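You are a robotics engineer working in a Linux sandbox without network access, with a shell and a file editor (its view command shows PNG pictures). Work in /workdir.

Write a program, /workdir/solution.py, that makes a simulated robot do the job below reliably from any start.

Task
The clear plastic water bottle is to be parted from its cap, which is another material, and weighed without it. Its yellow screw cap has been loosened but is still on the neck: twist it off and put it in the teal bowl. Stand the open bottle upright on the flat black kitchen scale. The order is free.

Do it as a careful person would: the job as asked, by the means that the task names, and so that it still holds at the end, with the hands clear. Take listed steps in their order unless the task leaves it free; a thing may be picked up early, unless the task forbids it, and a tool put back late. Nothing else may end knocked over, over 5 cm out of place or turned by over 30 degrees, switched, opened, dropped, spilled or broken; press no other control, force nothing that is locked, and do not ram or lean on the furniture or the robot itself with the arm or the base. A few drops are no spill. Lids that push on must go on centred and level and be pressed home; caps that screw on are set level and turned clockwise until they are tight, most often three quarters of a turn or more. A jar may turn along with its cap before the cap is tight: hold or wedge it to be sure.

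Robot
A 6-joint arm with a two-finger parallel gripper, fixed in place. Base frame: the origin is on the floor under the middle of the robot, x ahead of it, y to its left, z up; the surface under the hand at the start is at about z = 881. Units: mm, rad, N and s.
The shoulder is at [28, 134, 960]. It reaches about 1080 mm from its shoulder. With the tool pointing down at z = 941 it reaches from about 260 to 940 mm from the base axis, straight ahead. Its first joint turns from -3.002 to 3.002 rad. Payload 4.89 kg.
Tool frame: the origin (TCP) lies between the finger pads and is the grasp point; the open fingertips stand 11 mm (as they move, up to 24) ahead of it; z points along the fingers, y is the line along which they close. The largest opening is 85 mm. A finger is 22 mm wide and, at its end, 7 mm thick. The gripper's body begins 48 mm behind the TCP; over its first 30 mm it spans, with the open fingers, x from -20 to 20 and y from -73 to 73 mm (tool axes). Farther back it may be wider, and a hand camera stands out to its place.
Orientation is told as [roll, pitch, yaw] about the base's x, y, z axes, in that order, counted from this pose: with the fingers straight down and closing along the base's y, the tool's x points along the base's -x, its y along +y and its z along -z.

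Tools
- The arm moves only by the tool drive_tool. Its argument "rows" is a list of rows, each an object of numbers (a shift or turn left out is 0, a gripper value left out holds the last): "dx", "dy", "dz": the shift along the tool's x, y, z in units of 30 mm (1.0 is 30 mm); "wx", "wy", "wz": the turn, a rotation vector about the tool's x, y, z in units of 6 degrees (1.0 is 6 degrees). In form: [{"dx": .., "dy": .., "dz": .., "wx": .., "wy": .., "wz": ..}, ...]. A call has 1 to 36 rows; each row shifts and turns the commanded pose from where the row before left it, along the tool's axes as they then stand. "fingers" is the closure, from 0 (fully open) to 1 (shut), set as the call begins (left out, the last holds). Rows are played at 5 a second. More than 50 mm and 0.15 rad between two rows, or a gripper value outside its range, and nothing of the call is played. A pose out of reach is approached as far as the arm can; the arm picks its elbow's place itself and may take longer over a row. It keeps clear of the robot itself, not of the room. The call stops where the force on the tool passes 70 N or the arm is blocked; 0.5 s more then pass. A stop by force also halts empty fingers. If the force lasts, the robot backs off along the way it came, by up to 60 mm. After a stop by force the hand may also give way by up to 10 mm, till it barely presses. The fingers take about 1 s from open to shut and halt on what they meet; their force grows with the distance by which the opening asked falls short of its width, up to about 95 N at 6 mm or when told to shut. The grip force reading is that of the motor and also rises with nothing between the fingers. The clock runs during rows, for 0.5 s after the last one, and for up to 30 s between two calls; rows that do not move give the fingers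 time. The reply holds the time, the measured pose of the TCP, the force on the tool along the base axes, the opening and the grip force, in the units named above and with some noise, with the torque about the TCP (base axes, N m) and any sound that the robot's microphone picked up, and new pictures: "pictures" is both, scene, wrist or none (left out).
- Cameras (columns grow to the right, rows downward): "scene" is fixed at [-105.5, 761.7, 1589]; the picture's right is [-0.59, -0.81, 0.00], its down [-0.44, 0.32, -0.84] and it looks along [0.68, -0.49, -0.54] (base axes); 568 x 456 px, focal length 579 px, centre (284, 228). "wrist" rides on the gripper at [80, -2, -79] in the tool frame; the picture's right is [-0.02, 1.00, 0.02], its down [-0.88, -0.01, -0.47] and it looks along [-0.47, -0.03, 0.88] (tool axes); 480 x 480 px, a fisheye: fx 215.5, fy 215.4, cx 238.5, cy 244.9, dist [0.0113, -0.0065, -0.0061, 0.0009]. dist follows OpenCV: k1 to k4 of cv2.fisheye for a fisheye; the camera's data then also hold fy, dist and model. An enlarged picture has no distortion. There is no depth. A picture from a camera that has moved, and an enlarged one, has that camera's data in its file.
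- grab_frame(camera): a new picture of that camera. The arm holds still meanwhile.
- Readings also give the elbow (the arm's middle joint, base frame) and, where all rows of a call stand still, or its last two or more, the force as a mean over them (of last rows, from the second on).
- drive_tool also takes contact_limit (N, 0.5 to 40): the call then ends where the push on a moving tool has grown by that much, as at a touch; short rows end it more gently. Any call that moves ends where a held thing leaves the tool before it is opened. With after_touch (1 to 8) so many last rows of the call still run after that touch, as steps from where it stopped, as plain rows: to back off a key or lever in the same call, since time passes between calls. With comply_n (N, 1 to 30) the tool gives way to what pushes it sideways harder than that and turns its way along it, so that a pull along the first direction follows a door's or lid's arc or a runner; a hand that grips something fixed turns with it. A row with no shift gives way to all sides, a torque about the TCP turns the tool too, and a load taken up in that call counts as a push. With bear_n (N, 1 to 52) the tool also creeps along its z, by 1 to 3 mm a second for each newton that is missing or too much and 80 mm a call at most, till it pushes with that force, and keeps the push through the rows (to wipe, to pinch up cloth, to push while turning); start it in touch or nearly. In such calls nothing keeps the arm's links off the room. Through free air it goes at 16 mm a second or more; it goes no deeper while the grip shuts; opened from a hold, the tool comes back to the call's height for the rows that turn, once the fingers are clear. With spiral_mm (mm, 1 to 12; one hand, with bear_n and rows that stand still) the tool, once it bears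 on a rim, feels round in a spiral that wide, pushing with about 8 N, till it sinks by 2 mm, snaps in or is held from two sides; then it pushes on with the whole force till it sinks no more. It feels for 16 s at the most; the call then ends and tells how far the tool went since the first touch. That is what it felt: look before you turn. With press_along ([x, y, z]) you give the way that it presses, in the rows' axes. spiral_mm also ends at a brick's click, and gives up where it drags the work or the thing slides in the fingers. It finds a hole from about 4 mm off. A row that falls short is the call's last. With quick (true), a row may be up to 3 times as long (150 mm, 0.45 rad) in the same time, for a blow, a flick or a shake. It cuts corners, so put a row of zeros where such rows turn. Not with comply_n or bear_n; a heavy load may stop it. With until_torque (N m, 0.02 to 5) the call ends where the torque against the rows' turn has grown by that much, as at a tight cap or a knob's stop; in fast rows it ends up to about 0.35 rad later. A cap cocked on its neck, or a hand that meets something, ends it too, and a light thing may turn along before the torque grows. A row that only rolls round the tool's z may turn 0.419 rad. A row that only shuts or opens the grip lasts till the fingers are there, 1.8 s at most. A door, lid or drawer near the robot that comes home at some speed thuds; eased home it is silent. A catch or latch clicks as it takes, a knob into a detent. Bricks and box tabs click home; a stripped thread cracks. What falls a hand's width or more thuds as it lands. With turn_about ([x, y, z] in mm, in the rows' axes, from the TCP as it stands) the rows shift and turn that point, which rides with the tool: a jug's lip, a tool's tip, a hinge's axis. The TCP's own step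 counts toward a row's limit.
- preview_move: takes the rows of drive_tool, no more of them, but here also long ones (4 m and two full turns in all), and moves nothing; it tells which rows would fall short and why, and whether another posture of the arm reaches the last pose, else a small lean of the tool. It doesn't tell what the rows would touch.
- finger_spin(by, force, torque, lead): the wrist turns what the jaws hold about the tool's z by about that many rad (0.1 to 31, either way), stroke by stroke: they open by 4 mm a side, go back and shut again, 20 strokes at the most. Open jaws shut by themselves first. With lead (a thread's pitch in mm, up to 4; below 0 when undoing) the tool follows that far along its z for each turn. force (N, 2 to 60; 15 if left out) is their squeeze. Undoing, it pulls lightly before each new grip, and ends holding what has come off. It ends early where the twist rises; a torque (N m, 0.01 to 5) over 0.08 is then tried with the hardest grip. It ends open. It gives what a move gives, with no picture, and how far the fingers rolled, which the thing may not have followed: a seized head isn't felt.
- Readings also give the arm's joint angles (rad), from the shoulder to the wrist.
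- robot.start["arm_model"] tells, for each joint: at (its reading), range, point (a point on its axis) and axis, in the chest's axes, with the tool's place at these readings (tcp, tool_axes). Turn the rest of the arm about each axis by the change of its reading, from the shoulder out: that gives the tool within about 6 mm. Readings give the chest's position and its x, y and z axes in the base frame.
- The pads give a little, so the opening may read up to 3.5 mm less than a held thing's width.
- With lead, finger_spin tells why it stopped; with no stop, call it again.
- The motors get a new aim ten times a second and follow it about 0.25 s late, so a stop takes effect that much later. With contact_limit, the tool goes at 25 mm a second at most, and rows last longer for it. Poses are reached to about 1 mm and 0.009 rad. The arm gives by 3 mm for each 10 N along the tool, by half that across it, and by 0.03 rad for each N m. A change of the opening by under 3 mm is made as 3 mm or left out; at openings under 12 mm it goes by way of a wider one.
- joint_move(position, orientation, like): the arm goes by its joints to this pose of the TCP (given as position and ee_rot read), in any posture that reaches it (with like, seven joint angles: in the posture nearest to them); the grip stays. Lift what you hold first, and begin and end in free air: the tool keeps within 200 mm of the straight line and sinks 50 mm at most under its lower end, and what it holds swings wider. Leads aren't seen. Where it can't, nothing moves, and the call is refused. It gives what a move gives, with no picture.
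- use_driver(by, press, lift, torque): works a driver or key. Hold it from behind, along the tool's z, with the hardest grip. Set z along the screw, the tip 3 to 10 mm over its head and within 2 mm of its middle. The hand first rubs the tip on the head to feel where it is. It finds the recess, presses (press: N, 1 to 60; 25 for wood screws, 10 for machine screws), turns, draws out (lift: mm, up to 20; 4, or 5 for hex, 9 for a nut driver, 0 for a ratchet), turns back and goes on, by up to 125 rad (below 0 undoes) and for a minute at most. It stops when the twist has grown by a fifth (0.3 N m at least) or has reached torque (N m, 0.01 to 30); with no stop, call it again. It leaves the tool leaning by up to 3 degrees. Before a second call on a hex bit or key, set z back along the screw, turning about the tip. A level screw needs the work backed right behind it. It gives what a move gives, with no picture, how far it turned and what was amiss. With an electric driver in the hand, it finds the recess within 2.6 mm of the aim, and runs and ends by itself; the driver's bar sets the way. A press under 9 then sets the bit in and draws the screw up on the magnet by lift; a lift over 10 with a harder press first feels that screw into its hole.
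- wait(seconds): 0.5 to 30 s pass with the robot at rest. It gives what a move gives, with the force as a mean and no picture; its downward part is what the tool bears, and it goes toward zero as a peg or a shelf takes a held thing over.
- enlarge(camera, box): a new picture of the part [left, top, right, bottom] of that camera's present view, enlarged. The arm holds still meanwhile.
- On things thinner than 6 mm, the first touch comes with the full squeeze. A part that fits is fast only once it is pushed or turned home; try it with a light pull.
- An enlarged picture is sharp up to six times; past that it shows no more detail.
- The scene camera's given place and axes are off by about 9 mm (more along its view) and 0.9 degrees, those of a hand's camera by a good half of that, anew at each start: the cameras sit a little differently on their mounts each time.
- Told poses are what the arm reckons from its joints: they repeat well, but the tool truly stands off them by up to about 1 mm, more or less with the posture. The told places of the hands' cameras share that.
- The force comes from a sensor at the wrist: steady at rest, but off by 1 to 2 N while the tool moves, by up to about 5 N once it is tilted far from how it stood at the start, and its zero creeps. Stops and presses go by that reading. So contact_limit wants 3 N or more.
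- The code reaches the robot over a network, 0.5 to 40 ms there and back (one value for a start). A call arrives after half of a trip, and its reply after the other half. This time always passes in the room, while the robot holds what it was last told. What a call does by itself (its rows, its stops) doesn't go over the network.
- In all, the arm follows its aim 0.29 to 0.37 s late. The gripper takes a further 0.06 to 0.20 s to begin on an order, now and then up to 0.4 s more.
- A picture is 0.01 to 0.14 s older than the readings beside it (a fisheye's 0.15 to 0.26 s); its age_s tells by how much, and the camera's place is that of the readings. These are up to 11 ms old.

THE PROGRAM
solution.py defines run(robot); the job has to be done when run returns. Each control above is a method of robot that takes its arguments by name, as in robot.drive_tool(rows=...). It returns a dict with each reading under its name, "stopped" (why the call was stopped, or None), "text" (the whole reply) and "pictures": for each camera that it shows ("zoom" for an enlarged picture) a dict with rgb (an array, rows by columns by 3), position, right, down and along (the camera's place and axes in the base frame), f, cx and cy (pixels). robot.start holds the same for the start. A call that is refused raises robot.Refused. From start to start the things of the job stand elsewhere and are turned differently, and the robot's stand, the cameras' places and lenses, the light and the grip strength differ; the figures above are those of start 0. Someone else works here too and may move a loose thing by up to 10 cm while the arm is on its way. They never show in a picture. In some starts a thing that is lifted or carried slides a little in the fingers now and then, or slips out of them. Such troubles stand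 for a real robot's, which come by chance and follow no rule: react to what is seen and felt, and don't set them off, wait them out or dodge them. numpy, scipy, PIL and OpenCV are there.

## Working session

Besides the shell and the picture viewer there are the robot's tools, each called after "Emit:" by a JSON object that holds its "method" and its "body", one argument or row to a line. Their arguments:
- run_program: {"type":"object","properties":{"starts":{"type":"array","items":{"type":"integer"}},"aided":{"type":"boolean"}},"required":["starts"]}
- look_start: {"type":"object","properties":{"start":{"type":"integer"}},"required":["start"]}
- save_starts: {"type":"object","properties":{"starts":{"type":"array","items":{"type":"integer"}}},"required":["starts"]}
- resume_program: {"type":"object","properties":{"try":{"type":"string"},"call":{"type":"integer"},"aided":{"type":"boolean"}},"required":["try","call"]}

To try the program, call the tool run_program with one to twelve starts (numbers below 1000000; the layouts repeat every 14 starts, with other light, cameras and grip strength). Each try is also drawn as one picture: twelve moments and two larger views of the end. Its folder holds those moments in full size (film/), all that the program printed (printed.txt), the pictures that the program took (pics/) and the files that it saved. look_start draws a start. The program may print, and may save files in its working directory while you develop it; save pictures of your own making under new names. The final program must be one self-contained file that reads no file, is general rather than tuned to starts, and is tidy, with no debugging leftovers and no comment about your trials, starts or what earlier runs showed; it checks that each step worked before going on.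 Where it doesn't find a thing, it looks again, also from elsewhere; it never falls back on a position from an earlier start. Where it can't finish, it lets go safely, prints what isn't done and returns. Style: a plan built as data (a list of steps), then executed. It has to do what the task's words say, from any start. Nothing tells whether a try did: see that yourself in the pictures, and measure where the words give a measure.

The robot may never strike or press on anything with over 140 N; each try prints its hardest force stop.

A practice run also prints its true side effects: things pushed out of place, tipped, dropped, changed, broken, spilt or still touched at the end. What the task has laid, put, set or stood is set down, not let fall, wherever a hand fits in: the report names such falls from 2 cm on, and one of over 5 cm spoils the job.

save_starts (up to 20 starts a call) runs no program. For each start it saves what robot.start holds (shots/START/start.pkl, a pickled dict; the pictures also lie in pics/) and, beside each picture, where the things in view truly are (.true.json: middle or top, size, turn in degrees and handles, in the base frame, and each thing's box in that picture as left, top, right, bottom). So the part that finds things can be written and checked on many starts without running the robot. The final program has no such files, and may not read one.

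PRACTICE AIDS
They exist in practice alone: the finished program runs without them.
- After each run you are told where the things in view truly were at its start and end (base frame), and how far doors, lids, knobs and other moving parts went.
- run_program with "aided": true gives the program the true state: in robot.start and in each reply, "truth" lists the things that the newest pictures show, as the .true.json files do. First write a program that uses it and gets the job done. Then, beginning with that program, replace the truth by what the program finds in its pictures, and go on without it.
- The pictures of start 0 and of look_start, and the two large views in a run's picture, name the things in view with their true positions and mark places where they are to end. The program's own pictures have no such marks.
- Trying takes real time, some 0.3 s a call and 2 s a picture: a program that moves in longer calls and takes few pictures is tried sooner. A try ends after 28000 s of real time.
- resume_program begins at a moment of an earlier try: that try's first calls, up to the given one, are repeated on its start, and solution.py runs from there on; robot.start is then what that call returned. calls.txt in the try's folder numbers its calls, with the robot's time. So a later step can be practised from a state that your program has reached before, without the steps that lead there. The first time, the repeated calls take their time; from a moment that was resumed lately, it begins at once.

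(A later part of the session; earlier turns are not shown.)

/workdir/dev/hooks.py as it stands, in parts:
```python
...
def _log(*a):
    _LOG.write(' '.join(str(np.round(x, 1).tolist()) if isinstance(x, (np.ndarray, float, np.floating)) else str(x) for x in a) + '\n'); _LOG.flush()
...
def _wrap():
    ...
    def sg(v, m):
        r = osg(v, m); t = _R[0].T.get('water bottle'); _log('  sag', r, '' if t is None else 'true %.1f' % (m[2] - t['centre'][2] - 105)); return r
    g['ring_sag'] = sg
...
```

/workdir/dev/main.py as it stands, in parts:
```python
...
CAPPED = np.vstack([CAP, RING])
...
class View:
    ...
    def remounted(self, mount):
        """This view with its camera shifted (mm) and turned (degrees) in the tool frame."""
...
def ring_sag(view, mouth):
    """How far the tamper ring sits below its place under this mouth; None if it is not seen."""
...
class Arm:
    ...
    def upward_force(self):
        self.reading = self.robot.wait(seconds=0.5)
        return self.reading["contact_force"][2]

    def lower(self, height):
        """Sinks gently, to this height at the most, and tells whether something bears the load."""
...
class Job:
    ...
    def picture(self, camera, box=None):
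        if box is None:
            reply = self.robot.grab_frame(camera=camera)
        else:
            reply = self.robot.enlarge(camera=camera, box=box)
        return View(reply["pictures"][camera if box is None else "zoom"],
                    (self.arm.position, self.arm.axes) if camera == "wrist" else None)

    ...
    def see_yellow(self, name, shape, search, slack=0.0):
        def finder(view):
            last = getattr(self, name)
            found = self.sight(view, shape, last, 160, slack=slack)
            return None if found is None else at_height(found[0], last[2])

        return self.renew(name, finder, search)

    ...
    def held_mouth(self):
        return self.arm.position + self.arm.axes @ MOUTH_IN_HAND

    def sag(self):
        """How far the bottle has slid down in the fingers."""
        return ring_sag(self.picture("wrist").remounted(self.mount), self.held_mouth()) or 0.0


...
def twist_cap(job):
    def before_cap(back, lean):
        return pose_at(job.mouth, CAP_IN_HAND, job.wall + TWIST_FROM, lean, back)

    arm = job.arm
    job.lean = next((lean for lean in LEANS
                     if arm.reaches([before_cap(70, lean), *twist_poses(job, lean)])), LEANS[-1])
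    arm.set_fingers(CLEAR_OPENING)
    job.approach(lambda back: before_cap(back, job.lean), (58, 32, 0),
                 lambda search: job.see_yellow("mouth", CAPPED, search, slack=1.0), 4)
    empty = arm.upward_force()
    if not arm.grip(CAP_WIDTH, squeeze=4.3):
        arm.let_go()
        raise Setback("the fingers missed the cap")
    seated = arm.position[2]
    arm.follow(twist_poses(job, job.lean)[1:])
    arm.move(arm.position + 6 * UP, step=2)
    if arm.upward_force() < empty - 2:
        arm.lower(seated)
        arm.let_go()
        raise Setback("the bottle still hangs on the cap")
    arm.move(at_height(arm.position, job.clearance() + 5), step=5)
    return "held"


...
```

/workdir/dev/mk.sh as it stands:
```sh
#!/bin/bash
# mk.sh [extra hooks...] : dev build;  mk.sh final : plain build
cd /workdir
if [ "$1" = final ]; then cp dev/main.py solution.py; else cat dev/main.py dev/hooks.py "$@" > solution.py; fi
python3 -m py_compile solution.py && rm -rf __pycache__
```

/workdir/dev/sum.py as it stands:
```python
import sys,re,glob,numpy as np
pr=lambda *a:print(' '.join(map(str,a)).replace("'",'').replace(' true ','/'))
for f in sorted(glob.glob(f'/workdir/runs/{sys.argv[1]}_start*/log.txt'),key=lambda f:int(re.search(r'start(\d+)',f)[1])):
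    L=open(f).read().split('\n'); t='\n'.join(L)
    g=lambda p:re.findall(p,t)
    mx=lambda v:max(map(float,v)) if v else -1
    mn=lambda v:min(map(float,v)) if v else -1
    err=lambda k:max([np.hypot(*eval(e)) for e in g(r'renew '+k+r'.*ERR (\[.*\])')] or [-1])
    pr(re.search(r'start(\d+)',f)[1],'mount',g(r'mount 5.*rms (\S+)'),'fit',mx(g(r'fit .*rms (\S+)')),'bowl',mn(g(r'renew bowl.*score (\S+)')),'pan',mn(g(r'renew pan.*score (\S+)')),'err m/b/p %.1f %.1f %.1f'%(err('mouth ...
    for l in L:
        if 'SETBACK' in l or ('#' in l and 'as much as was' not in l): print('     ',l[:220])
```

```bash
cd /workdir && python3 dev/sum.py 022; grep -n -A40 'STEP lift' runs/022_start7/log.txt | cut -c1-200 | head -60
```

```text
1 mount [0.19] fit 0.17 bowl 0.86 pan 0.92 err m/b/p 2.8 4.4 8.8 lean 35.0 grip [31.2 17.8, 26.8 22.8] W [-0.6, -1.5, 0.8, -5.3, -1.1] sag [0.0/-0.0, 1.0/1.0, 0.0/-0.3]
7 mount [0.11] fit 0.11 bowl 0.85 pan 0.91 err m/b/p 2.0 3.1 8.9 lean 35.0 grip [31.1 20.3, 26.9 53.7, 26.2 54.0] W [-0.4, 0.3, 0.1, -4.8, 2.7, -4.2, 0.0] sag [26.5/26.7, 0.0/0.7, 0.5/0.7, 0.0/0.7]
        SETBACK Setback('it has slid in the fingers')
11 mount [0.14] fit 5.9 bowl 0.83 pan 0.91 err m/b/p 2.3 4.7 3.8 lean 35.0 grip [31.6 20.4, 26.5 62.2] W [-0.1, 1.6, 0.3, -3.3, 0.6] sag [0.0/-0.6, 3.0/2.4, 8.5/9.0]
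38 mount [0.15] fit 0.4 bowl 0.85 pan 0.92 err m/b/p 2.3 5.4 5.2 lean 35.0 grip [31.2 25.8, 26.8 53.4] W [-0.5, -0.4, -0.1, -6.0, -0.8] sag [0.0/0.5, 0.0/0.5, 0.0/-0.5]
39 mount [0.14] fit 0.13 bowl 0.69 pan 0.89 err m/b/p 1.7 3.8 2.4 lean 35.0 grip [31.7 43.2, 26.9 93.3] W [-1.5, -0.6, 0.1, -6.0, -1.1] sag [0.0/-0.1, 0.5/-0.1, -1.0/-2.1]
52 mount [0.20] fit 7.29 bowl 0.84 pan 0.93 err m/b/p 2.7 5.8 4.2 lean 35.0 grip [31.2 36.3, 26.7 77.5] W [-0.4, -1.1, -0.3, -5.8, -0.9] sag [-0.5/-1.3, 0.0/-0.3, -1.5/-2.3]
37:STEP lift the bottle by its neck call 63 t 63.5
38-    fit ring w [446.2, 672.9, 1091.8] rms 0.04 dz 0.1 d 181
39-  renew mouth [446.2, 672.9, 1091.7] shift 1.1  ERR [0.2, -0.1]
40-    fit ring w [446.2, 672.8, 1092.1] rms 0.09 dz 0.4 d 151
41-  renew mouth [446.2, 672.8, 1091.7] shift 0.1  ERR [0.2, -0.2]
42-    fit ring w [447.9, 673.6, 1091.9] rms 0.07 dz 0.2 d 120
43-  renew mouth [447.9, 673.6, 1091.7] shift 1.9  ERR [1.9, 0.6]
44-  grip 26.9 53.7 [0.9, 1.8, 0.4]
45-  sag 26.5 true 26.7
46-  weigh lower -4.8 z 1120.1
47-  # 80 drive_tool [437.0, 670.6, 1113.8] [1.6, 1.7, -0.5] 25.2 stopped in row 6: the force on the tool changed by as much as was aske []
48-  weigh lower 2.7 z 1112.8
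49-  SETBACK Setback('it has slid in the fingers')
50-  -> standing wall 2.9 top 880.2 lean 35.0 lid=[354.0, 420.0, 894.0] y67.0 t0 water=[446.0, 673.0, 987.0] y27.0 t0
51:STEP lift the bottle by its neck call 84 t 90.4
52-    fit ring w [446.6, 672.8, 1091.9] rms 0.08 dz 0.2 d 180
53-  renew mouth [446.6, 672.8, 1091.7] shift 1.5  ERR [0.6, -0.2]
54-    fit ring w [446.8, 672.9, 1092.0] rms 0.10 dz 0.4 d 151
55-  renew mouth [446.8, 672.9, 1091.7] shift 0.2  ERR [0.8, -0.1]
56-    fit ring w [448.0, 673.4, 1091.8] rms 0.07 dz 0.1 d 119
57-  renew mouth [448.0, 673.4, 1091.7] shift 1.3  ERR [2.0, 0.4]
58-  grip 26.2 54.0 [1.0, 0.0, 0.1]
59-  sag 0.0 true 0.7
60-  sag 0.5 true 0.7
61-  -> held wall 2.9 top 880.2 lean 35.0 lid=[354.0, 420.0, 894.0] y67.0 t0 water=[446.0, 673.0, 1111.0] y27.0 t0
62-STEP stand the bottle on the scale call 100 t 106.9
63-  renew pan [531.9, 223.2, 898.2] shift 19.6 score 0.95 ERR [-3.1, -0.8]
64-  sag 0.0 true 0.7
65-  renew pan [526.4, 226.4, 898.2] shift 6.4 score 0.94 ERR [-8.6, 2.4]
66-  weigh lower -4.2 z 1128.1
67-  # 107 drive_tool [523.5, 221.6, 1108.1] [0.8, 1.5, -2.7] 26.2 stopped in row 13: the force on the tool changed by as much as was ask []
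68-  weigh lower 0.0 z 1107.1
69-  renew pan [527.8, 226.2, 898.2] shift 1.5 score 0.95 ERR [-7.2, 2.2]
70-  -> let go wall 2.9 top 880.2 lean 35.0 lid=[354.0, 420.0, 894.0] y67.0 t0 water=[532.0, 224.0, 1005.0] y27.0 t0
71-STEP see where the bottle is call 112 t 127.3
72-    fit ring w [532.6, 223.1, 1109.6] rms 0.07 dz -0.1 d 208
73-  renew mouth [532.6, 223.1, 1109.7] shift 0.9  ERR [0.6, -0.9]
74-  renew pan [532.6, 221.2, 898.2] shift 7.0 score 0.91 ERR [-2.4, -2.8]
75-  -> on the scale wall 2.9 top 880.2 lean 35.0 lid=[354.0, 420.0, 894.0] y67.0 t0 water=[532.0, 224.0, 1005.0] y27.0 t0
76-STEP check the result call 116 t 128.3
77-  renew bowl [360.1, 423.0, 921.2] shift 0.0 score 0.91 ERR [-0.9, -1.0]
78-  -> checked wall 2.9 top 880.2 lean 35.0 lid=[354.0, 420.0, 894.0] y67.0 t0 water=[532.0, 224.0, 1005.0] y27.0 t0
79-END calls 119
```

View /workdir/runs/022_start7/film.png

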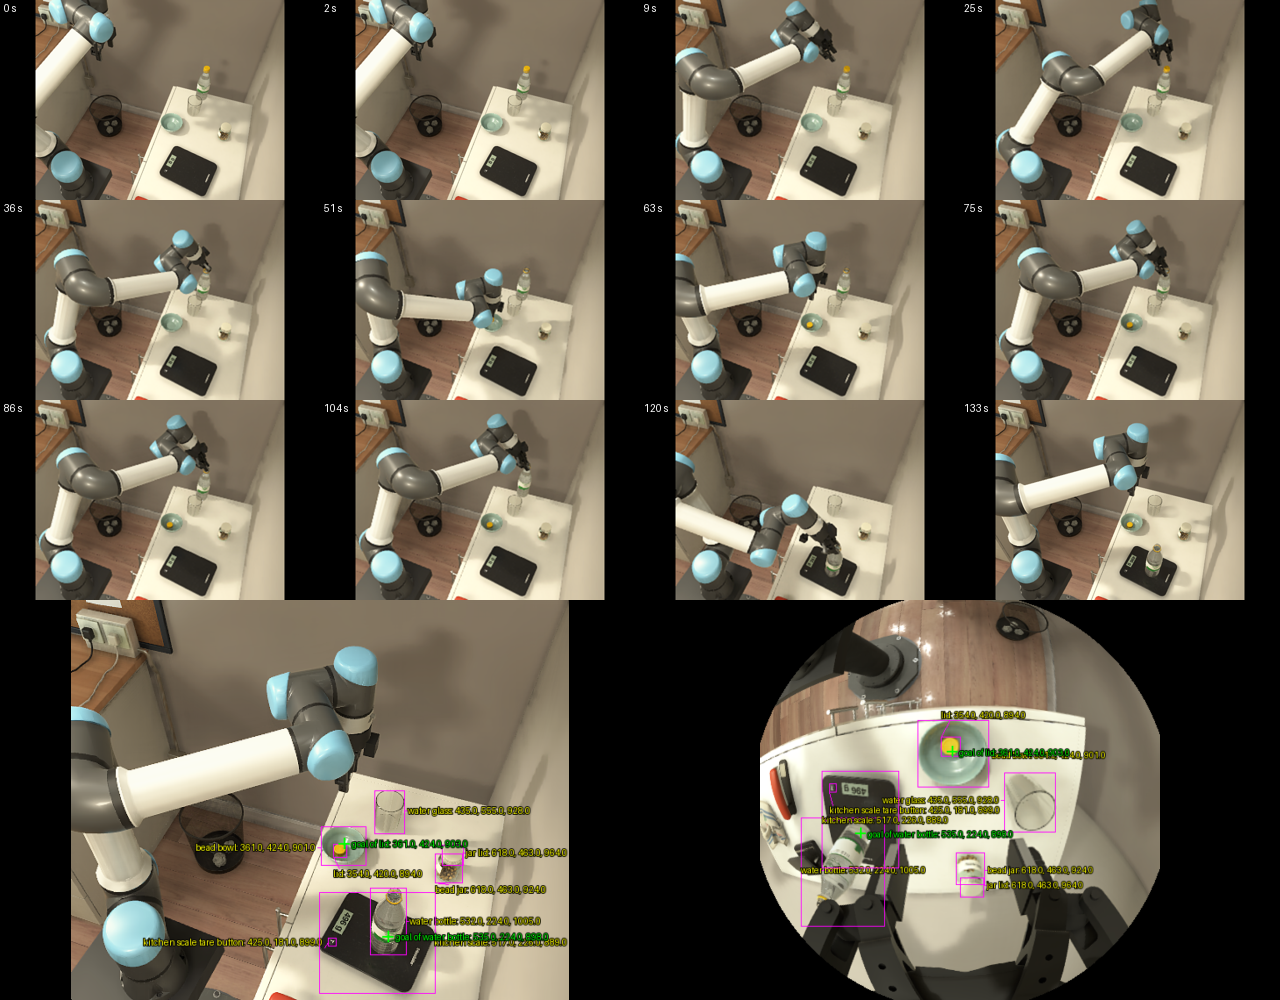

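```bash
cd /workdir && grep -H 'rms [1-9]' runs/022_*/log.txt | cut -c1-160
```

```text
runs/022_start11/log.txt:    fit capped w [522.4, 730.9, 1038.1] rms 5.90 dz -54.4 d 827
runs/022_start52/log.txt:    fit capped w [922.8, -139.3, 1053.4] rms 7.29 dz -39.1 d 862
```

Emit:
{"method": "run_program", "body": {
  "starts": [42,46,48,53,59,62,64,65,69,71,19,58],
  "aided": true
}}

```text
start 42: the program ran to its end; ended at 128 s after 119 calls; force stops 0; side effects: none; picture: runs/023_start42/film.png
truly, at the start (base frame, mm): lid middle [622.0, 581.0, 1094.0], turned -92.0 degrees; bead bowl middle [410.0, 343.0, 901.0], turned 119.0 degrees; water bottle middle [622.0, 581.0, 987.0], turned -92.0 degrees; kitchen scale pan top [551.0, 139.0, 899.0], turned -106.0 degrees; water glass middle [464.0, 504.0, 928.0], turned -6.0 degrees
truly, at the end (base frame, mm): lid middle [623.0, 582.0, 1095.0], turned 164.0 degrees; bead bowl middle [410.0, 343.0, 901.0], turned 119.0 degrees; water bottle middle [622.0, 576.0, 987.0], turned -67.0 degrees; kitchen scale pan top [551.0, 139.0, 899.0], turned -106.0 degrees; water glass middle [464.0, 504.0, 928.0], turned -6.0 degrees; jar lid middle [578.0, 373.0, 965.0], turned -38.0 degrees; bead jar middle [578.0, 373.0, 925.0], turned -38.0 degrees
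Could not twist the cap off: the bottle still hangs on the cap.
Could not twist the cap off: the bottle still hangs on the cap.
Could not twist the cap off: the bottle still hangs on the cap.
Could not twist the cap off: it is no longer where it was.
Could not twist the cap off: it is no longer where it was.
NOT DONE: the cap is not in the bowl.
NOT DONE: the bottle is not on the scale.

start 46: the program ran to its end; ended at 156 s after 143 calls; force stops 0; side effects: none; picture: runs/023_start46/film.png
truly, at the start (base frame, mm): lid middle [593.0, 585.0, 1083.0], turned 81.0 degrees; bead bowl middle [512.0, 428.0, 891.0], turned 69.0 degrees; water bottle middle [593.0, 585.0, 977.0], turned 81.0 degrees; kitchen scale pan top [560.0, 272.0, 888.0], turned -82.0 degrees
truly, at the end (base frame, mm): lid middle [498.0, 426.0, 884.0], turned 122.0 degrees; bead bowl middle [512.0, 428.0, 891.0], turned 69.0 degrees; water bottle middle [552.0, 268.0, 995.0], turned 88.0 degrees; jar lid middle [643.0, 463.0, 954.0], turned -131.0 degrees; bead jar middle [643.0, 463.0, 914.0], turned -131.0 degrees; water glass middle [469.0, 603.0, 918.0], turned -10.0 degrees; kitchen scale middle [542.0, 269.0, 879.0], turned -82.0 degrees; kitchen scale tare button middle [464.0, 203.0, 889.0], slid to -0.0 (shut 0.0, open 2.0); hole punch lever middle [603.0, 91.0, 928.0], turned to -0.0 degrees (shut 0.0, open 16.0); stapler arm middle [423.0, 83.0, 912.0], turned to -0.0 degrees (shut 0.0, open 9.0)
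truly, parts that move: kitchen scale tare button slides from 0 (shut) to 2 (open) mm: -0 at the start, -0 to -0 on the way, -0 at the end; hole punch lever turns from 0 (shut) to 16 (open) degrees: -0 at the start, -0 to -0 on the way, -0 at the end; stapler arm turns from 0 (shut) to 9 (open) degrees: -0 at the start, -0 to -0 on the way, -0 at the end; left supply cupboard door turns from 0 (shut) to 108 (open) degrees: 0 at the start, 0 to 0 on the way, 0 at the end
Could not lift the bottle by its neck: it slipped out of the fingers.
Could not lift the bottle by its neck: it has slid in the fingers.
The cap is in the bowl.
The bottle is on the scale.

start 48: the program ran to its end; ended at 115 s after 97 calls; force stops 0; side effects: none; picture: runs/023_start48/film.png
truly, at the start (base frame, mm): lid middle [601.0, 558.0, 1084.0], turned 17.0 degrees; bead bowl middle [444.0, 323.0, 892.0], turned -98.0 degrees; water bottle middle [601.0, 558.0, 978.0], turned 17.0 degrees; kitchen scale pan top [569.0, 116.0, 889.0], turned -80.0 degrees
truly, at the end (base frame, mm): lid middle [439.0, 325.0, 885.0], turned 50.0 degrees; bead bowl middle [444.0, 323.0, 892.0], turned -98.0 degrees; water bottle middle [569.0, 115.0, 996.0], turned 22.0 degrees; kitchen scale pan top [569.0, 116.0, 889.0], turned -80.0 degrees; jar lid middle [664.0, 389.0, 955.0], turned -143.0 degrees; water glass middle [490.0, 525.0, 919.0], turned 25.0 degrees; bead jar middle [664.0, 389.0, 915.0], turned -143.0 degrees; kitchen scale middle [551.0, 112.0, 880.0], turned -80.0 degrees; kitchen scale tare button middle [476.0, 43.0, 890.0], slid to -0.0 (shut 0.0, open 2.0)
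truly, parts that move: kitchen scale tare button slides from 0 (shut) to 2 (open) mm: -0 at the start, -0 to -0 on the way, -0 at the end; stapler arm turns from 0 (shut) to 9 (open) degrees: -0 at the start, -0 to -0 on the way, -0 at the end; left supply cupboard door turns from 0 (shut) to 108 (open) degrees: 0 at the start, 0 to 0 on the way, 0 at the end; hole punch lever turns from 0 (shut) to 16 (open) degrees: -0 at the start, -0 to -0 on the way, -0 at the end
The cap is in the bowl.
The bottle is on the scale.

start 53: the program ran to its end; ended at 114 s after 101 calls; force stops 0; side effects: none; picture: runs/023_start53/film.png
truly, at the start (base frame, mm): lid middle [483.0, 614.0, 1097.0], turned 113.0 degrees; bead bowl middle [325.0, 359.0, 904.0], turned 153.0 degrees; water bottle middle [483.0, 614.0, 990.0], turned 113.0 degrees; kitchen scale pan top [479.0, 210.0, 902.0], turned -75.0 degrees
truly, at the end (base frame, mm): lid middle [320.0, 357.0, 897.0], turned 153.0 degrees; bead bowl middle [325.0, 359.0, 904.0], turned 153.0 degrees; water bottle middle [477.0, 210.0, 1008.0], turned 120.0 degrees; kitchen scale pan top [479.0, 210.0, 902.0], turned -75.0 degrees; jar lid middle [516.0, 379.0, 968.0], turned -110.0 degrees; bead jar middle [516.0, 379.0, 928.0], turned -110.0 degrees; water glass middle [340.0, 588.0, 931.0], turned -50.0 degrees; kitchen scale middle [462.0, 205.0, 893.0], turned -75.0 degrees; kitchen scale tare button middle [393.0, 130.0, 903.0], slid to -0.0 (shut 0.0, open 2.0); stapler arm middle [399.0, 24.0, 925.0], turned to -0.0 degrees (shut 0.0, open 9.0); stapler middle [397.0, 23.0, 900.0], turned 30.0 degrees
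truly, parts that move: kitchen scale tare button slides from 0 (shut) to 2 (open) mm: -0 at the start, -0 to -0 on the way, -0 at the end; stapler arm turns from 0 (shut) to 9 (open) degrees: -0 at the start, -0 to -0 on the way, -0 at the end; left supply cupboard door turns from 0 (shut) to 108 (open) degrees: 0 at the start, 0 to 0 on the way, 0 at the end; hole punch lever turns from 0 (shut) to 16 (open) degrees: -0 at the start, -0 to -0 on the way, -0 at the end
The cap is in the bowl.
The bottle is on the scale.

start 59: the program ran to its end; ended at 113 s after 100 calls; force stops 0; side effects: none; picture: runs/023_start59/film.png
truly, at the start (base frame, mm): lid middle [510.0, 586.0, 1098.0], turned -90.0 degrees; bead bowl middle [386.0, 371.0, 906.0], turned -173.0 degrees; water bottle middle [510.0, 586.0, 992.0], turned -90.0 degrees; kitchen scale pan top [485.0, 197.0, 903.0], turned -71.0 degrees; water glass middle [363.0, 530.0, 933.0], turned 3.0 degrees
truly, at the end (base frame, mm): lid middle [376.0, 367.0, 899.0], turned -31.0 degrees; bead bowl middle [386.0, 371.0, 906.0], turned -173.0 degrees; water bottle middle [481.0, 195.0, 1010.0], turned -89.0 degrees; kitchen scale pan top [485.0, 197.0, 903.0], turned -71.0 degrees; jar lid middle [553.0, 489.0, 969.0], turned -115.0 degrees; water glass middle [363.0, 530.0, 933.0], turned 3.0 degrees; bead jar middle [553.0, 489.0, 929.0], turned -115.0 degrees; kitchen scale middle [468.0, 191.0, 894.0], turned -71.0 degrees; kitchen scale tare button middle [405.0, 111.0, 904.0], slid to -0.0 (shut 0.0, open 2.0)
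truly, parts that move: kitchen scale tare button slides from 0 (shut) to 2 (open) mm: -0 at the start, -0 to -0 on the way, -0 at the end; stapler arm turns from 0 (shut) to 9 (open) degrees: -0 at the start, -0 to -0 on the way, -0 at the end; left supply cupboard door turns from 0 (shut) to 108 (open) degrees: 0 at the start, 0 to 0 on the way, 0 at the end; hole punch lever turns from 0 (shut) to 16 (open) degrees: -0 at the start, -0 to -0 on the way, -0 at the end
The cap is in the bowl.
The bottle is on the scale.

start 62: the program ran to its end; ended at 119 s after 145 calls; force stops 0; side effects: none; picture: runs/023_start62/film.png
truly, at the start (base frame, mm): lid middle [601.0, 558.0, 1084.0], turned 17.0 degrees; bead bowl middle [444.0, 324.0, 892.0], turned -98.0 degrees; water bottle middle [601.0, 558.0, 978.0], turned 17.0 degrees; kitchen scale pan top [569.0, 116.0, 889.0], turned -80.0 degrees; stapler arm middle [418.0, -64.0, 912.0], turned to -0.0 degrees (shut 0.0, open 9.0); kitchen scale tare button middle [476.0, 44.0, 890.0], slid to -0.0 (shut 0.0, open 2.0); stapler middle [417.0, -64.0, 887.0], turned 10.0 degrees
truly, at the end (base frame, mm): bead bowl middle [444.0, 324.0, 892.0], turned -98.0 degrees; water bottle middle [601.0, 557.0, 978.0], turned 32.0 degrees; kitchen scale pan top [569.0, 116.0, 889.0], turned -80.0 degrees; jar lid middle [664.0, 389.0, 955.0], turned -143.0 degrees; water glass middle [490.0, 525.0, 919.0], turned 25.0 degrees; bead jar middle [664.0, 389.0, 915.0], turned -143.0 degrees
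truly, parts that move: stapler arm turns from 0 (shut) to 9 (open) degrees: -0 at the start, -0 to -0 on the way, -0 at the end; kitchen scale tare button slides from 0 (shut) to 2 (open) mm: -0 at the start, -0 to -0 on the way, -0 at the end
Could not twist the cap off: the bottle still hangs on the cap.
Could not twist the cap off: the bottle still hangs on the cap.
Could not twist the cap off: the mouth is not to be seen.
Could not twist the cap off: the mouth is not to be seen.
Could not twist the cap off: the mouth is not to be seen.
NOT DONE: the cap is not in the bowl.
NOT DONE: the bottle is not on the scale.

start 64: the program ran to its end; ended at 111 s after 96 calls; force stops 0; side effects: none; picture: runs/023_start64/film.png
truly, at the start (base frame, mm): lid middle [664.0, 602.0, 1090.0], turned 126.0 degrees; bead bowl middle [417.0, 383.0, 898.0], turned 119.0 degrees; water bottle middle [664.0, 602.0, 984.0], turned 126.0 degrees; kitchen scale pan top [598.0, 194.0, 895.0], turned -80.0 degrees
truly, at the end (base frame, mm): lid middle [407.0, 383.0, 891.0], turned 157.0 degrees; bead bowl middle [417.0, 383.0, 898.0], turned 119.0 degrees; water bottle middle [591.0, 195.0, 1002.0], turned 132.0 degrees; kitchen scale pan top [598.0, 194.0, 895.0], turned -80.0 degrees; jar lid middle [615.0, 382.0, 961.0], turned -107.0 degrees; bead jar middle [615.0, 382.0, 921.0], turned -107.0 degrees; water glass middle [540.0, 559.0, 925.0], turned 9.0 degrees; kitchen scale middle [580.0, 191.0, 886.0], turned -80.0 degrees; kitchen scale tare button middle [506.0, 121.0, 897.0], slid to -0.0 (shut 0.0, open 2.0)
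truly, parts that move: kitchen scale tare button slides from 0 (shut) to 2 (open) mm: -0 at the start, -0 to -0 on the way, -0 at the end; stapler arm turns from 0 (shut) to 9 (open) degrees: -0 at the start, -0 to -0 on the way, -0 at the end; left supply cupboard door turns from 0 (shut) to 108 (open) degrees: 0 at the start, 0 to 0 on the way, 0 at the end; hole punch lever turns from 0 (shut) to 16 (open) degrees: -0 at the start, -0 to -0 on the way, -0 at the end
The cap is in the bowl.
The bottle is on the scale.

start 65: the program ran to its end; ended at 114 s after 97 calls; force stops 0; side effects: none; picture: runs/023_start65/film.png
truly, at the start (base frame, mm): lid middle [712.0, 556.0, 1088.0], turned -54.0 degrees; bead bowl middle [476.0, 403.0, 895.0], turned -172.0 degrees; water bottle middle [712.0, 556.0, 981.0], turned -54.0 degrees; kitchen scale pan top [570.0, 158.0, 893.0], turned -91.0 degrees
truly, at the end (base frame, mm): lid middle [466.0, 403.0, 888.0], turned -17.0 degrees; bead bowl middle [476.0, 403.0, 895.0], turned -172.0 degrees; water bottle middle [564.0, 159.0, 999.0], turned -45.0 degrees; kitchen scale pan top [570.0, 158.0, 893.0], turned -91.0 degrees; jar lid middle [664.0, 352.0, 959.0], turned -45.0 degrees; water glass middle [507.0, 595.0, 922.0], turned -4.0 degrees; bead jar middle [664.0, 352.0, 919.0], turned -45.0 degrees; kitchen scale middle [552.0, 158.0, 884.0], turned -91.0 degrees; kitchen scale tare button middle [465.0, 105.0, 894.0], slid to -0.0 (shut 0.0, open 2.0)
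truly, parts that move: kitchen scale tare button slides from 0 (shut) to 2 (open) mm: -0 at the start, -0 to -0 on the way, -0 at the end; stapler arm turns from 0 (shut) to 9 (open) degrees: -0 at the start, -0 to -0 on the way, -0 at the end; left supply cupboard door turns from 0 (shut) to 108 (open) degrees: 0 at the start, 0 to 0 on the way, 0 at the end; hole punch lever turns from 0 (shut) to 16 (open) degrees: -0 at the start, -0 to -0 on the way, -0 at the end
The cap is in the bowl.
The bottle is on the scale.

start 69: the program ran to its end; ended at 109 s after 97 calls; force stops 0; side effects: none; picture: runs/023_start69/film.png
truly, at the start (base frame, mm): lid middle [579.0, 448.0, 1096.0], turned 18.0 degrees; bead bowl middle [500.0, 298.0, 904.0], turned 146.0 degrees; water bottle middle [579.0, 448.0, 990.0], turned 18.0 degrees; kitchen scale pan top [545.0, 130.0, 901.0], turned -99.0 degrees
truly, at the end (base frame, mm): lid middle [487.0, 296.0, 897.0], turned 50.0 degrees; bead bowl middle [500.0, 298.0, 904.0], turned 146.0 degrees; water bottle middle [541.0, 131.0, 1008.0], turned 24.0 degrees; jar lid middle [649.0, 363.0, 967.0], turned -84.0 degrees; bead jar middle [649.0, 363.0, 927.0], turned -84.0 degrees; kitchen scale middle [528.0, 133.0, 892.0], turned -99.0 degrees; kitchen scale tare button middle [434.0, 92.0, 902.0], slid to -0.0 (shut 0.0, open 2.0); water glass middle [482.0, 547.0, 931.0], turned -53.0 degrees; stapler arm middle [436.0, -19.0, 924.0], turned to -0.0 degrees (shut 0.0, open 9.0); stapler middle [435.0, -18.0, 899.0], turned -46.0 degrees
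truly, parts that move: kitchen scale tare button slides from 0 (shut) to 2 (open) mm: -0 at the start, -0 to -0 on the way, -0 at the end; stapler arm turns from 0 (shut) to 9 (open) degrees: -0 at the start, -0 to -0 on the way, -0 at the end; left supply cupboard door turns from 0 (shut) to 108 (open) degrees: 0 at the start, 0 to 0 on the way, 0 at the end; hole punch lever turns from 0 (shut) to 16 (open) degrees: -0 at the start, -0 to -0 on the way, -0 at the end
The cap is in the bowl.
The bottle is on the scale.

start 71: the program ran to its end; ended at 113 s after 96 calls; force stops 0; side effects: none; picture: runs/023_start71/film.png
truly, at the start (base frame, mm): lid middle [665.0, 509.0, 1092.0], turned 148.0 degrees; bead bowl middle [391.0, 364.0, 900.0], turned -168.0 degrees; water bottle middle [665.0, 509.0, 985.0], turned 148.0 degrees; kitchen scale pan top [505.0, 168.0, 897.0], turned -77.0 degrees; water glass middle [439.0, 500.0, 927.0], turned 45.0 degrees; jar lid middle [516.0, 366.0, 963.0], turned -97.0 degrees
truly, at the end (base frame, mm): lid middle [379.0, 364.0, 892.0], turned 178.0 degrees; bead bowl middle [391.0, 364.0, 900.0], turned -168.0 degrees; water bottle middle [501.0, 168.0, 1003.0], turned 155.0 degrees; kitchen scale pan top [505.0, 168.0, 897.0], turned -77.0 degrees; jar lid middle [516.0, 366.0, 963.0], turned -97.0 degrees; bead jar middle [516.0, 366.0, 923.0], turned -97.0 degrees; water glass middle [439.0, 500.0, 927.0], turned 45.0 degrees; kitchen scale middle [487.0, 164.0, 888.0], turned -77.0 degrees; kitchen scale tare button middle [416.0, 91.0, 898.0], slid to -0.0 (shut 0.0, open 2.0)
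truly, parts that move: kitchen scale tare button slides from 0 (shut) to 2 (open) mm: -0 at the start, -0 to -0 on the way, -0 at the end; left supply cupboard door turns from 0 (shut) to 108 (open) degrees: 0 at the start, 0 to 0 on the way, 0 at the end; stapler arm turns from 0 (shut) to 9 (open) degrees: -0 at the start, -0 to -0 on the way, -0 at the end; hole punch lever turns from 0 (shut) to 16 (open) degrees: -0 at the start, -0 to -0 on the way, -0 at the end
The cap is in the bowl.
The bottle is on the scale.

start 19: the program ran to its end; ended at 94 s after 140 calls; force stops 0; side effects: none; picture: runs/023_start19/film.png
truly, at the start (base frame, mm): lid middle [729.0, 469.0, 1087.0], turned -54.0 degrees; bead bowl middle [468.0, 282.0, 895.0], turned 65.0 degrees; water bottle middle [729.0, 469.0, 980.0], turned -54.0 degrees; kitchen scale pan top [549.0, 86.0, 892.0], turned -98.0 degrees
truly, at the end (base frame, mm): lid middle [669.0, 134.0, 890.0], turned -127.0 degrees; bead bowl middle [468.0, 282.0, 895.0], turned 65.0 degrees; water bottle middle [729.0, 470.0, 980.0], turned -47.0 degrees; kitchen scale pan top [549.0, 86.0, 892.0], turned -98.0 degrees; jar lid middle [577.0, 338.0, 958.0], turned -90.0 degrees; bead jar middle [577.0, 338.0, 918.0], turned -90.0 degrees; water glass middle [508.0, 394.0, 922.0], turned -16.0 degrees; kitchen scale middle [531.0, 89.0, 883.0], turned -98.0 degrees
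Could not twist the cap off: the bottle still hangs on the cap.
Could not twist the cap off: the mouth is not to be seen.
Could not twist the cap off: the mouth is not to be seen.
Could not twist the cap off: the mouth is not to be seen.
Could not twist the cap off: the mouth is not to be seen.
NOT DONE: the cap is not in the bowl.
NOT DONE: the bottle is not on the scale.

start 58: the program ran to its end; ended at 108 s after 95 calls; force stops 0; side effects: none; picture: runs/023_start58/film.png
truly, at the start (base frame, mm): lid middle [729.0, 431.0, 1095.0], turned -76.0 degrees; bead bowl middle [535.0, 348.0, 903.0], turned -77.0 degrees; water bottle middle [729.0, 431.0, 989.0], turned -76.0 degrees; kitchen scale pan top [541.0, 145.0, 900.0], turned -101.0 degrees
truly, at the end (base frame, mm): lid middle [524.0, 347.0, 896.0], turned -27.0 degrees; bead bowl middle [535.0, 348.0, 903.0], turned -77.0 degrees; water bottle middle [539.0, 145.0, 1007.0], turned -66.0 degrees; kitchen scale pan top [541.0, 145.0, 900.0], turned -101.0 degrees; jar lid middle [691.0, 349.0, 966.0], turned -115.0 degrees; water glass middle [486.0, 490.0, 930.0], turned -27.0 degrees; bead jar middle [691.0, 349.0, 926.0], turned -115.0 degrees; kitchen scale middle [523.0, 149.0, 891.0], turned -101.0 degrees; kitchen scale tare button middle [428.0, 112.0, 901.0], slid to -0.0 (shut 0.0, open 2.0); stapler arm middle [450.0, -7.0, 923.0], turned to -0.0 degrees (shut 0.0, open 9.0)
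truly, parts that move: kitchen scale tare button slides from 0 (shut) to 2 (open) mm: -0 at the start, -0 to -0 on the way, -0 at the end; stapler arm turns from 0 (shut) to 9 (open) degrees: -0 at the start, -0 to -0 on the way, -0 at the end; left supply cupboard door turns from 0 (shut) to 108 (open) degrees: 0 at the start, 0 to 0 on the way, 0 at the end; hole punch lever turns from 0 (shut) to 16 (open) degrees: -0 at the start, -0 to -0 on the way, -0 at the end
The cap is in the bowl.
The bottle is on the scale.
```

```bash
cd /workdir && python3 dev/sum.py 023 | cut -c1-260; for s in 42 62 19; do echo == $s; grep -A22 -m1 'STEP twist' runs/023_start$s/log.txt | grep -v '  fit' | cut -c1-200; done
```

```text
19 mount [0.24] fit 5.23 bowl -1 pan -1 err m/b/p 0.5 -1.0 -1.0 lean 35.0 grip [31.6 17.2] W [1.1, -1.3, -1.4, 1.8] sag []
        SETBACK Setback('the bottle still hangs on the cap')
        SETBACK Setback('the mouth is not to be seen')
        SETBACK Setback('the mouth is not to be seen')
        SETBACK Setback('the mouth is not to be seen')
        SETBACK Setback('the mouth is not to be seen')
42 mount [0.18] fit 2.58 bowl -1 pan -1 err m/b/p 5.5 -1.0 -1.0 lean 35.0 grip [31.2 26.0, 30.8 24.7, 31.2 26.4] W [2.5, -0.5, -0.3, 2.7, 2.4, -0.1, -0.1, 2.6, 0.0, 0.2, 3.2] sag []
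        SETBACK Setback('the bottle still hangs on the cap')
        SETBACK Setback('the bottle still hangs on the cap')
        SETBACK Setback('the bottle still hangs on the cap')
        SETBACK Setback('it is no longer where it was')
        SETBACK Setback('it is no longer where it was')
46 mount [0.23] fit 8.24 bowl 0.89 pan 0.92 err m/b/p 4.7 1.7 7.2 lean 35.0 grip [31.7 30.7, 26.2 79.7, 26.2 79.6, 26.2 79.6] W [0.9, 0.7, 0.4, -3.3, 1.0, -2.6, 1.8] sag [20.5/23.2, -0.5/3.2, 0.0/3.2, 11.5/16.2]
        # 80 drive_tool [587.6, 581.2, 1111.2] [0.0, -1.6, 2.0] 13.4 stopped in row 11: the held thing left the tool; the commanded pose is []
        SETBACK Dropped('it slipped out of the fingers')
        SETBACK Setback('it has slid in the fingers')
48 mount [0.14] fit 0.16 bowl 0.79 pan 0.93 err m/b/p 1.9 4.1 3.1 lean 35.0 grip [31.2 36.8, 27.0 69.8] W [-0.5, 1.3, 0.7, -4.1, 0.2] sag [0.5/0.1, 0.0/0.1, 2.5/2.1]
53 mount [0.16] fit 0.11 bowl 0.87 pan 0.91 err m/b/p 2.1 4.2 2.3 lean 35.0 grip [31.6 28.1, 26.4 53.7] W [0.4, -0.1, 1.1, -3.9, 0.3] sag [0.0/0.4, 0.0/0.4, -0.5/-0.6]
58 mount [0.12] fit 0.17 bowl 0.73 pan 0.9 err m/b/p 2.4 3.3 3.7 lean 35.0 grip [31.7 34.5, 26.4 56.0] W [1.9, 0.1, 0.1, -3.5, 1.1] sag [0.5/1.7, 0.5/1.7, 0.5/1.7]
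59 mount [0.16] fit 0.12 bowl 0.78 pan 0.9 err m/b/p 3.1 3.0 7.2 lean 35.0 grip [31.2 38.0, 26.7 79.6] W [0.4, 1.5, -0.1, -1.6, 1.9] sag [-0.5/0.7, 0.0/0.7, 9.0/10.7]
62 mount [0.21] fit 5.14 bowl -1 pan -1 err m/b/p 2.1 -1.0 -1.0 lean 35.0 grip [31.1 18.0, 31.1 17.8] W [1.6, -0.6, -0.3, 2.3, 1.5, -0.9, -0.7, 2.0] sag []
        SETBACK Setback('the bottle still hangs on the cap')
        SETBACK Setback('the bottle still hangs on the cap')
        SETBACK Setback('the mouth is not to be seen')
        SETBACK Setback('the mouth is not to be seen')
        SETBACK Setback('the mouth is not to be seen')
64 mount [0.21] fit 0.18 bowl 0.87 pan 0.91 err m/b/p 1.7 3.8 11.2 lean 42.0 grip [31.2 26.9, 27.6 70.5] W [0.8, -0.4, 0.6, -4.9, -0.2] sag [0.5/2.0, -0.5/1.0, 0.0/1.0]
65 mount [0.18] fit 0.19 bowl 0.81 pan 0.9 err m/b/p 3.2 3.9 5.3 lean 42.0 grip [31.7 32.9, 27.4 89.7] W [0.4, -1.4, 0.1, -5.2, -0.1] sag [0.5/0.2, 0.0/0.2, -0.5/-0.8]
69 mount [0.14] fit 0.14 bowl 0.72 pan 0.92 err m/b/p 0.9 4.3 4.7 lean 35.0 grip [31.3 20.3, 26.4 67.1] W [-0.3, -1.6, -0.1, -5.7, -1.3] sag [0.0/1.3, 0.5/1.3, 0.0/0.3]
71 mount [0.18] fit 0.14 bowl 0.77 pan 0.9 err m/b/p 3.2 4.8 5.1 lean 35.0 grip [31.3 42.8, 26.7 82.5] W [0.5, -0.9, 0.2, -4.6, -0.3] sag [0.0/0.1, -0.5/0.1, -1.0/-0.9]
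== 42
STEP twist the cap off call 26 t 19.3
  renew mouth [623.2, 580.5, 1094.1] shift 0.2  ERR [1.2, -0.5]
  renew mouth [623.6, 580.3, 1094.1] shift 0.4  ERR [1.6, -0.7]
  renew mouth [623.7, 580.0, 1094.1] shift 0.3  ERR [1.7, -1.0]
  weigh twist_cap 2.5 z 1106.4
  grip 31.2 26.0 [-0.1, -0.9, 2.7]
  weigh twist_cap -0.5 z 1118.9
  weigh lower -0.3 z 1118.9
  # 45 drive_tool [618.2, 573.7, 1107.1] [-1.1, -0.1, 0.7] 31.2 stopped in row 7: the force on the tool changed by as much as was aske []
  weigh lower 2.7 z 1106.1
  SETBACK Setback('the bottle still hangs on the cap')
  -> on the neck wall 1.8 top 882.6 lean 35.0 lid=[620.0, 580.0, 1094.0] y-7.0 t0 water=[620.0, 580.0, 987.0] y-85.0 t0
STEP twist the cap off call 49 t 48.8
  renew mouth [621.0, 579.3, 1094.1] shift 2.8  ERR [1.0, -0.7]
  renew mouth [621.2, 579.2, 1094.1] shift 0.2  ERR [1.2, -0.8]
  renew mouth [621.7, 578.8, 1094.1] shift 0.6  ERR [1.7, -1.2]
  weigh twist_cap 2.4 z 1106.4
== 62
STEP twist the cap off call 31 t 23.6
  renew mouth [601.9, 558.2, 1083.8] shift 0.5  ERR [0.9, 0.2]
  renew mouth [602.6, 558.2, 1083.8] shift 0.6  ERR [1.6, 0.2]
  renew mouth [602.7, 558.1, 1083.8] shift 0.2  ERR [1.7, 0.1]
  weigh twist_cap 1.6 z 1096.1
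  grip 31.1 18.0 [0.0, -0.6, 1.7]
  weigh twist_cap -0.6 z 1108.6
  weigh lower -0.3 z 1108.6
  # 50 drive_tool [595.8, 552.0, 1102.7] [0.2, -1.3, 0.5] 31.1 stopped in row 7: the force on the tool changed by as much as was aske []
  weigh lower 2.3 z 1101.7
  SETBACK Setback('the bottle still hangs on the cap')
  -> on the neck wall -1.4 top 872.3 lean 35.0 lid=[600.0, 557.0, 1084.0] y151.0 t0 water=[600.0, 557.0, 978.0] y22.0 t0
STEP twist the cap off call 54 t 53.2
  renew mouth [601.5, 556.8, 1083.8] shift 1.8  ERR [1.5, -0.2]
  renew mouth [601.6, 556.9, 1083.8] shift 0.2  ERR [1.6, -0.1]
  renew mouth [602.1, 556.8, 1083.8] shift 0.5  ERR [2.1, -0.2]
  weigh twist_cap 1.5 z 1096.1
== 19
STEP twist the cap off call 27 t 20.6
  renew mouth [728.9, 469.1, 1087.3] shift 0.9  ERR [-0.1, 0.1]
  renew mouth [729.0, 468.9, 1087.3] shift 0.2  ERR [0.0, -0.1]
  renew mouth [729.3, 468.6, 1087.3] shift 0.5  ERR [0.3, -0.4]
  weigh twist_cap 1.1 z 1099.6
  grip 31.6 17.2 [1.5, 0.9, 1.0]
  weigh twist_cap -1.3 z 1112.1
  weigh lower -1.4 z 1112.1
  # 46 drive_tool [723.8, 464.7, 1105.3] [0.5, -1.3, -0.2] 31.3 stopped in row 6: the force on the tool changed by as much as was aske []
  weigh lower 1.8 z 1104.3
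  SETBACK Setback('the bottle still hangs on the cap')
  -> on the neck wall -4.8 top 875.8 lean 35.0 lid=[669.0, 134.0, 890.0] y-127.0 t90 water=[729.0, 470.0, 980.0] y-47.0 t0
STEP twist the cap off call 50 t 49.3
```

```bash
cd /workdir && python3 - <<'EOF'
s=open('dev/main.py').read()
def rep(a,b):
    global s
    assert s.count(a)==1,(s.count(a),a)
    s=s.replace(a,b)
rep('''                 lambda search: job.see_yellow("mouth", CAPPED, search, slack=1.0), 4)
    empty = arm.upward_force()
''','''                 lambda search: job.see_yellow("mouth", CAPPED, search, slack=2.5), 4)
''')
rep('''    if arm.upward_force() < empty - 2:
        arm.lower(seated)''','''    if job.ring_sag(job.mouth) is None:     # the ring has risen with the cap
        arm.lower(seated)''')
rep('''    def sag(self):
        """How far the bottle has slid down in the fingers."""
        return ring_sag(self.picture("wrist").remounted(self.mount), self.held_mouth()) or 0.0
''','''    def ring_sag(self, mouth):
        return ring_sag(self.picture("wrist").remounted(self.mount), mouth)

    def sag(self):
        """How far the bottle has slid down in the fingers."""
        return self.ring_sag(self.held_mouth()) or 0.0
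''')
open('dev/main.py','w').write(s)
h=open('dev/hooks.py').read()
h=h.replace("""        r = osg(v, m); t = _R[0].T.get('water bottle'); _log('  sag', r,""","""        oc = np.convolve; bands = []
        np.convolve = lambda *a: (bands.append(oc(*a)), bands[-1])[1]
        r = osg(v, m); np.convolve = oc; t = _R[0].T.get('water bottle'); _log('  band %.2f %.2f' % (bands[0].max(), np.median(bands[0])), 'sag', r,""")
open('dev/hooks.py','w').write(h)
t=open('dev/sum.py').read()
t=t.replace("""'sag',g(""","""'band',mn(g(r'band (\\S+)')),mx(g(r'band \\S+ (\\S+)')),'sag',g(""")
open('dev/sum.py','w').write(t)
EOF
dev/mk.sh
```

```text
(no output)
```

Emit:
{"method": "run_program", "body": {
  "starts": [42,62,19],
  "aided": true
}}

```text
start 42: the program ran to its end; ended at 112 s after 94 calls; force stops 0; side effects: none; picture: runs/024_start42/film.png
truly, at the start (base frame, mm): lid middle [622.0, 581.0, 1094.0], turned -92.0 degrees; bead bowl middle [410.0, 343.0, 901.0], turned 119.0 degrees; water bottle middle [622.0, 581.0, 987.0], turned -92.0 degrees; kitchen scale pan top [551.0, 139.0, 899.0], turned -106.0 degrees; water glass middle [464.0, 504.0, 928.0], turned -6.0 degrees
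truly, at the end (base frame, mm): lid middle [398.0, 342.0, 894.0], turned -58.0 degrees; bead bowl middle [410.0, 343.0, 901.0], turned 119.0 degrees; water bottle middle [549.0, 139.0, 1005.0], turned -84.0 degrees; kitchen scale pan top [551.0, 139.0, 899.0], turned -106.0 degrees; jar lid middle [578.0, 373.0, 965.0], turned -38.0 degrees; water glass middle [464.0, 504.0, 928.0], turned -6.0 degrees; bead jar middle [578.0, 373.0, 925.0], turned -38.0 degrees; kitchen scale tare button middle [436.0, 115.0, 900.0], slid to -0.0 (shut 0.0, open 2.0); kitchen scale middle [534.0, 144.0, 890.0], turned -106.0 degrees
truly, parts that move: kitchen scale tare button slides from 0 (shut) to 2 (open) mm: -0 at the start, -0 to -0 on the way, -0 at the end; left supply cupboard door turns from 0 (shut) to 108 (open) degrees: 0 at the start, 0 to 0 on the way, 0 at the end; stapler arm turns from 0 (shut) to 9 (open) degrees: -0 at the start, -0 to -0 on the way, -0 at the end; hole punch lever turns from 0 (shut) to 16 (open) degrees: -0 at the start, -0 to -0 on the way, -0 at the end
The cap is in the bowl.
The bottle is on the scale.

start 62: the program ran to its end; ended at 117 s after 99 calls; force stops 0; side effects: none; picture: runs/024_start62/film.png
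truly, at the start (base frame, mm): lid middle [601.0, 558.0, 1084.0], turned 17.0 degrees; bead bowl middle [444.0, 324.0, 892.0], turned -98.0 degrees; water bottle middle [601.0, 558.0, 978.0], turned 17.0 degrees; kitchen scale pan top [569.0, 116.0, 889.0], turned -80.0 degrees; stapler arm middle [418.0, -64.0, 912.0], turned to -0.0 degrees (shut 0.0, open 9.0); kitchen scale tare button middle [476.0, 44.0, 890.0], slid to -0.0 (shut 0.0, open 2.0); stapler middle [417.0, -64.0, 887.0], turned 10.0 degrees
truly, at the end (base frame, mm): lid middle [438.0, 327.0, 885.0], turned 52.0 degrees; bead bowl middle [444.0, 324.0, 892.0], turned -98.0 degrees; water bottle middle [569.0, 115.0, 996.0], turned 25.0 degrees; kitchen scale pan top [569.0, 116.0, 889.0], turned -80.0 degrees; jar lid middle [664.0, 389.0, 955.0], turned -143.0 degrees; water glass middle [490.0, 525.0, 919.0], turned 25.0 degrees; bead jar middle [664.0, 389.0, 915.0], turned -143.0 degrees; kitchen scale middle [551.0, 113.0, 880.0], turned -80.0 degrees; kitchen scale tare button middle [476.0, 44.0, 890.0], slid to -0.0 (shut 0.0, open 2.0)
truly, parts that move: stapler arm turns from 0 (shut) to 9 (open) degrees: -0 at the start, -0 to -0 on the way, -0 at the end; kitchen scale tare button slides from 0 (shut) to 2 (open) mm: -0 at the start, -0 to -0 on the way, -0 at the end; left supply cupboard door turns from 0 (shut) to 108 (open) degrees: 0 at the start, 0 to 0 on the way, 0 at the end; hole punch lever turns from 0 (shut) to 16 (open) degrees: -0 at the start, -0 to -0 on the way, -0 at the end
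The cap is in the bowl.
The bottle is on the scale.

start 19: the program ran to its end; ended at 112 s after 96 calls; force stops 0; side effects: none; picture: runs/024_start19/film.png
truly, at the start (base frame, mm): lid middle [729.0, 469.0, 1087.0], turned -54.0 degrees; bead bowl middle [468.0, 282.0, 895.0], turned 65.0 degrees; water bottle middle [729.0, 469.0, 980.0], turned -54.0 degrees; kitchen scale pan top [549.0, 86.0, 892.0], turned -98.0 degrees
truly, at the end (base frame, mm): lid middle [460.0, 286.0, 887.0], turned -32.0 degrees; bead bowl middle [468.0, 282.0, 895.0], turned 65.0 degrees; water bottle middle [543.0, 84.0, 998.0], turned -40.0 degrees; kitchen scale pan top [549.0, 86.0, 892.0], turned -98.0 degrees; jar lid middle [578.0, 339.0, 958.0], turned -90.0 degrees; water glass middle [508.0, 394.0, 922.0], turned -16.0 degrees; bead jar middle [578.0, 339.0, 918.0], turned -90.0 degrees; kitchen scale middle [531.0, 89.0, 883.0], turned -98.0 degrees; kitchen scale tare button middle [438.0, 47.0, 893.0], slid to -0.0 (shut 0.0, open 2.0)
truly, parts that move: kitchen scale tare button slides from 0 (shut) to 2 (open) mm: -0 at the start, -0 to -0 on the way, -0 at the end; stapler arm turns from 0 (shut) to 9 (open) degrees: -0 at the start, -0 to -0 on the way, -0 at the end; left supply cupboard door turns from 0 (shut) to 108 (open) degrees: 0 at the start, 0 to 0 on the way, 0 at the end; hole punch lever turns from 0 (shut) to 16 (open) degrees: -0 at the start, -0 to -0 on the way, -0 at the end
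The cap is in the bowl.
The bottle is on the scale.
```

```bash
cd /workdir && python3 dev/sum.py 024 | cut -c1-260
```

```text
19 mount [0.19] fit 0.34 bowl 0.75 pan 0.91 err m/b/p 1.6 2.3 2.9 lean 35.0 grip [31.6 17.5, 26.7 30.5] W [0.0, -3.5, 0.9] band 0.6 0.11 sag [0.0/2.1, 0.0/2.1, 0.5/2.1, 1.0/2.0]
42 mount [0.13] fit 0.19 bowl 0.76 pan 0.91 err m/b/p 4.2 2.7 3.1 lean 35.0 grip [31.2 26.0, 26.8 84.1] W [0.1, -2.3, 2.0] band 0.62 0.12 sag [-0.5/1.3, -0.5/1.3, 0.0/2.3, -0.5/1.3]
62 mount [0.22] fit 4.25 bowl 0.82 pan 0.92 err m/b/p 2.7 3.4 2.0 lean 35.0 grip [31.1 18.2, 26.3 37.1] W [0.2, -3.9, 0.8] band 0.6 0.16 sag [1.0/0.9, -0.5/0.9, 0.0/0.9, -0.5/-0.1]
```

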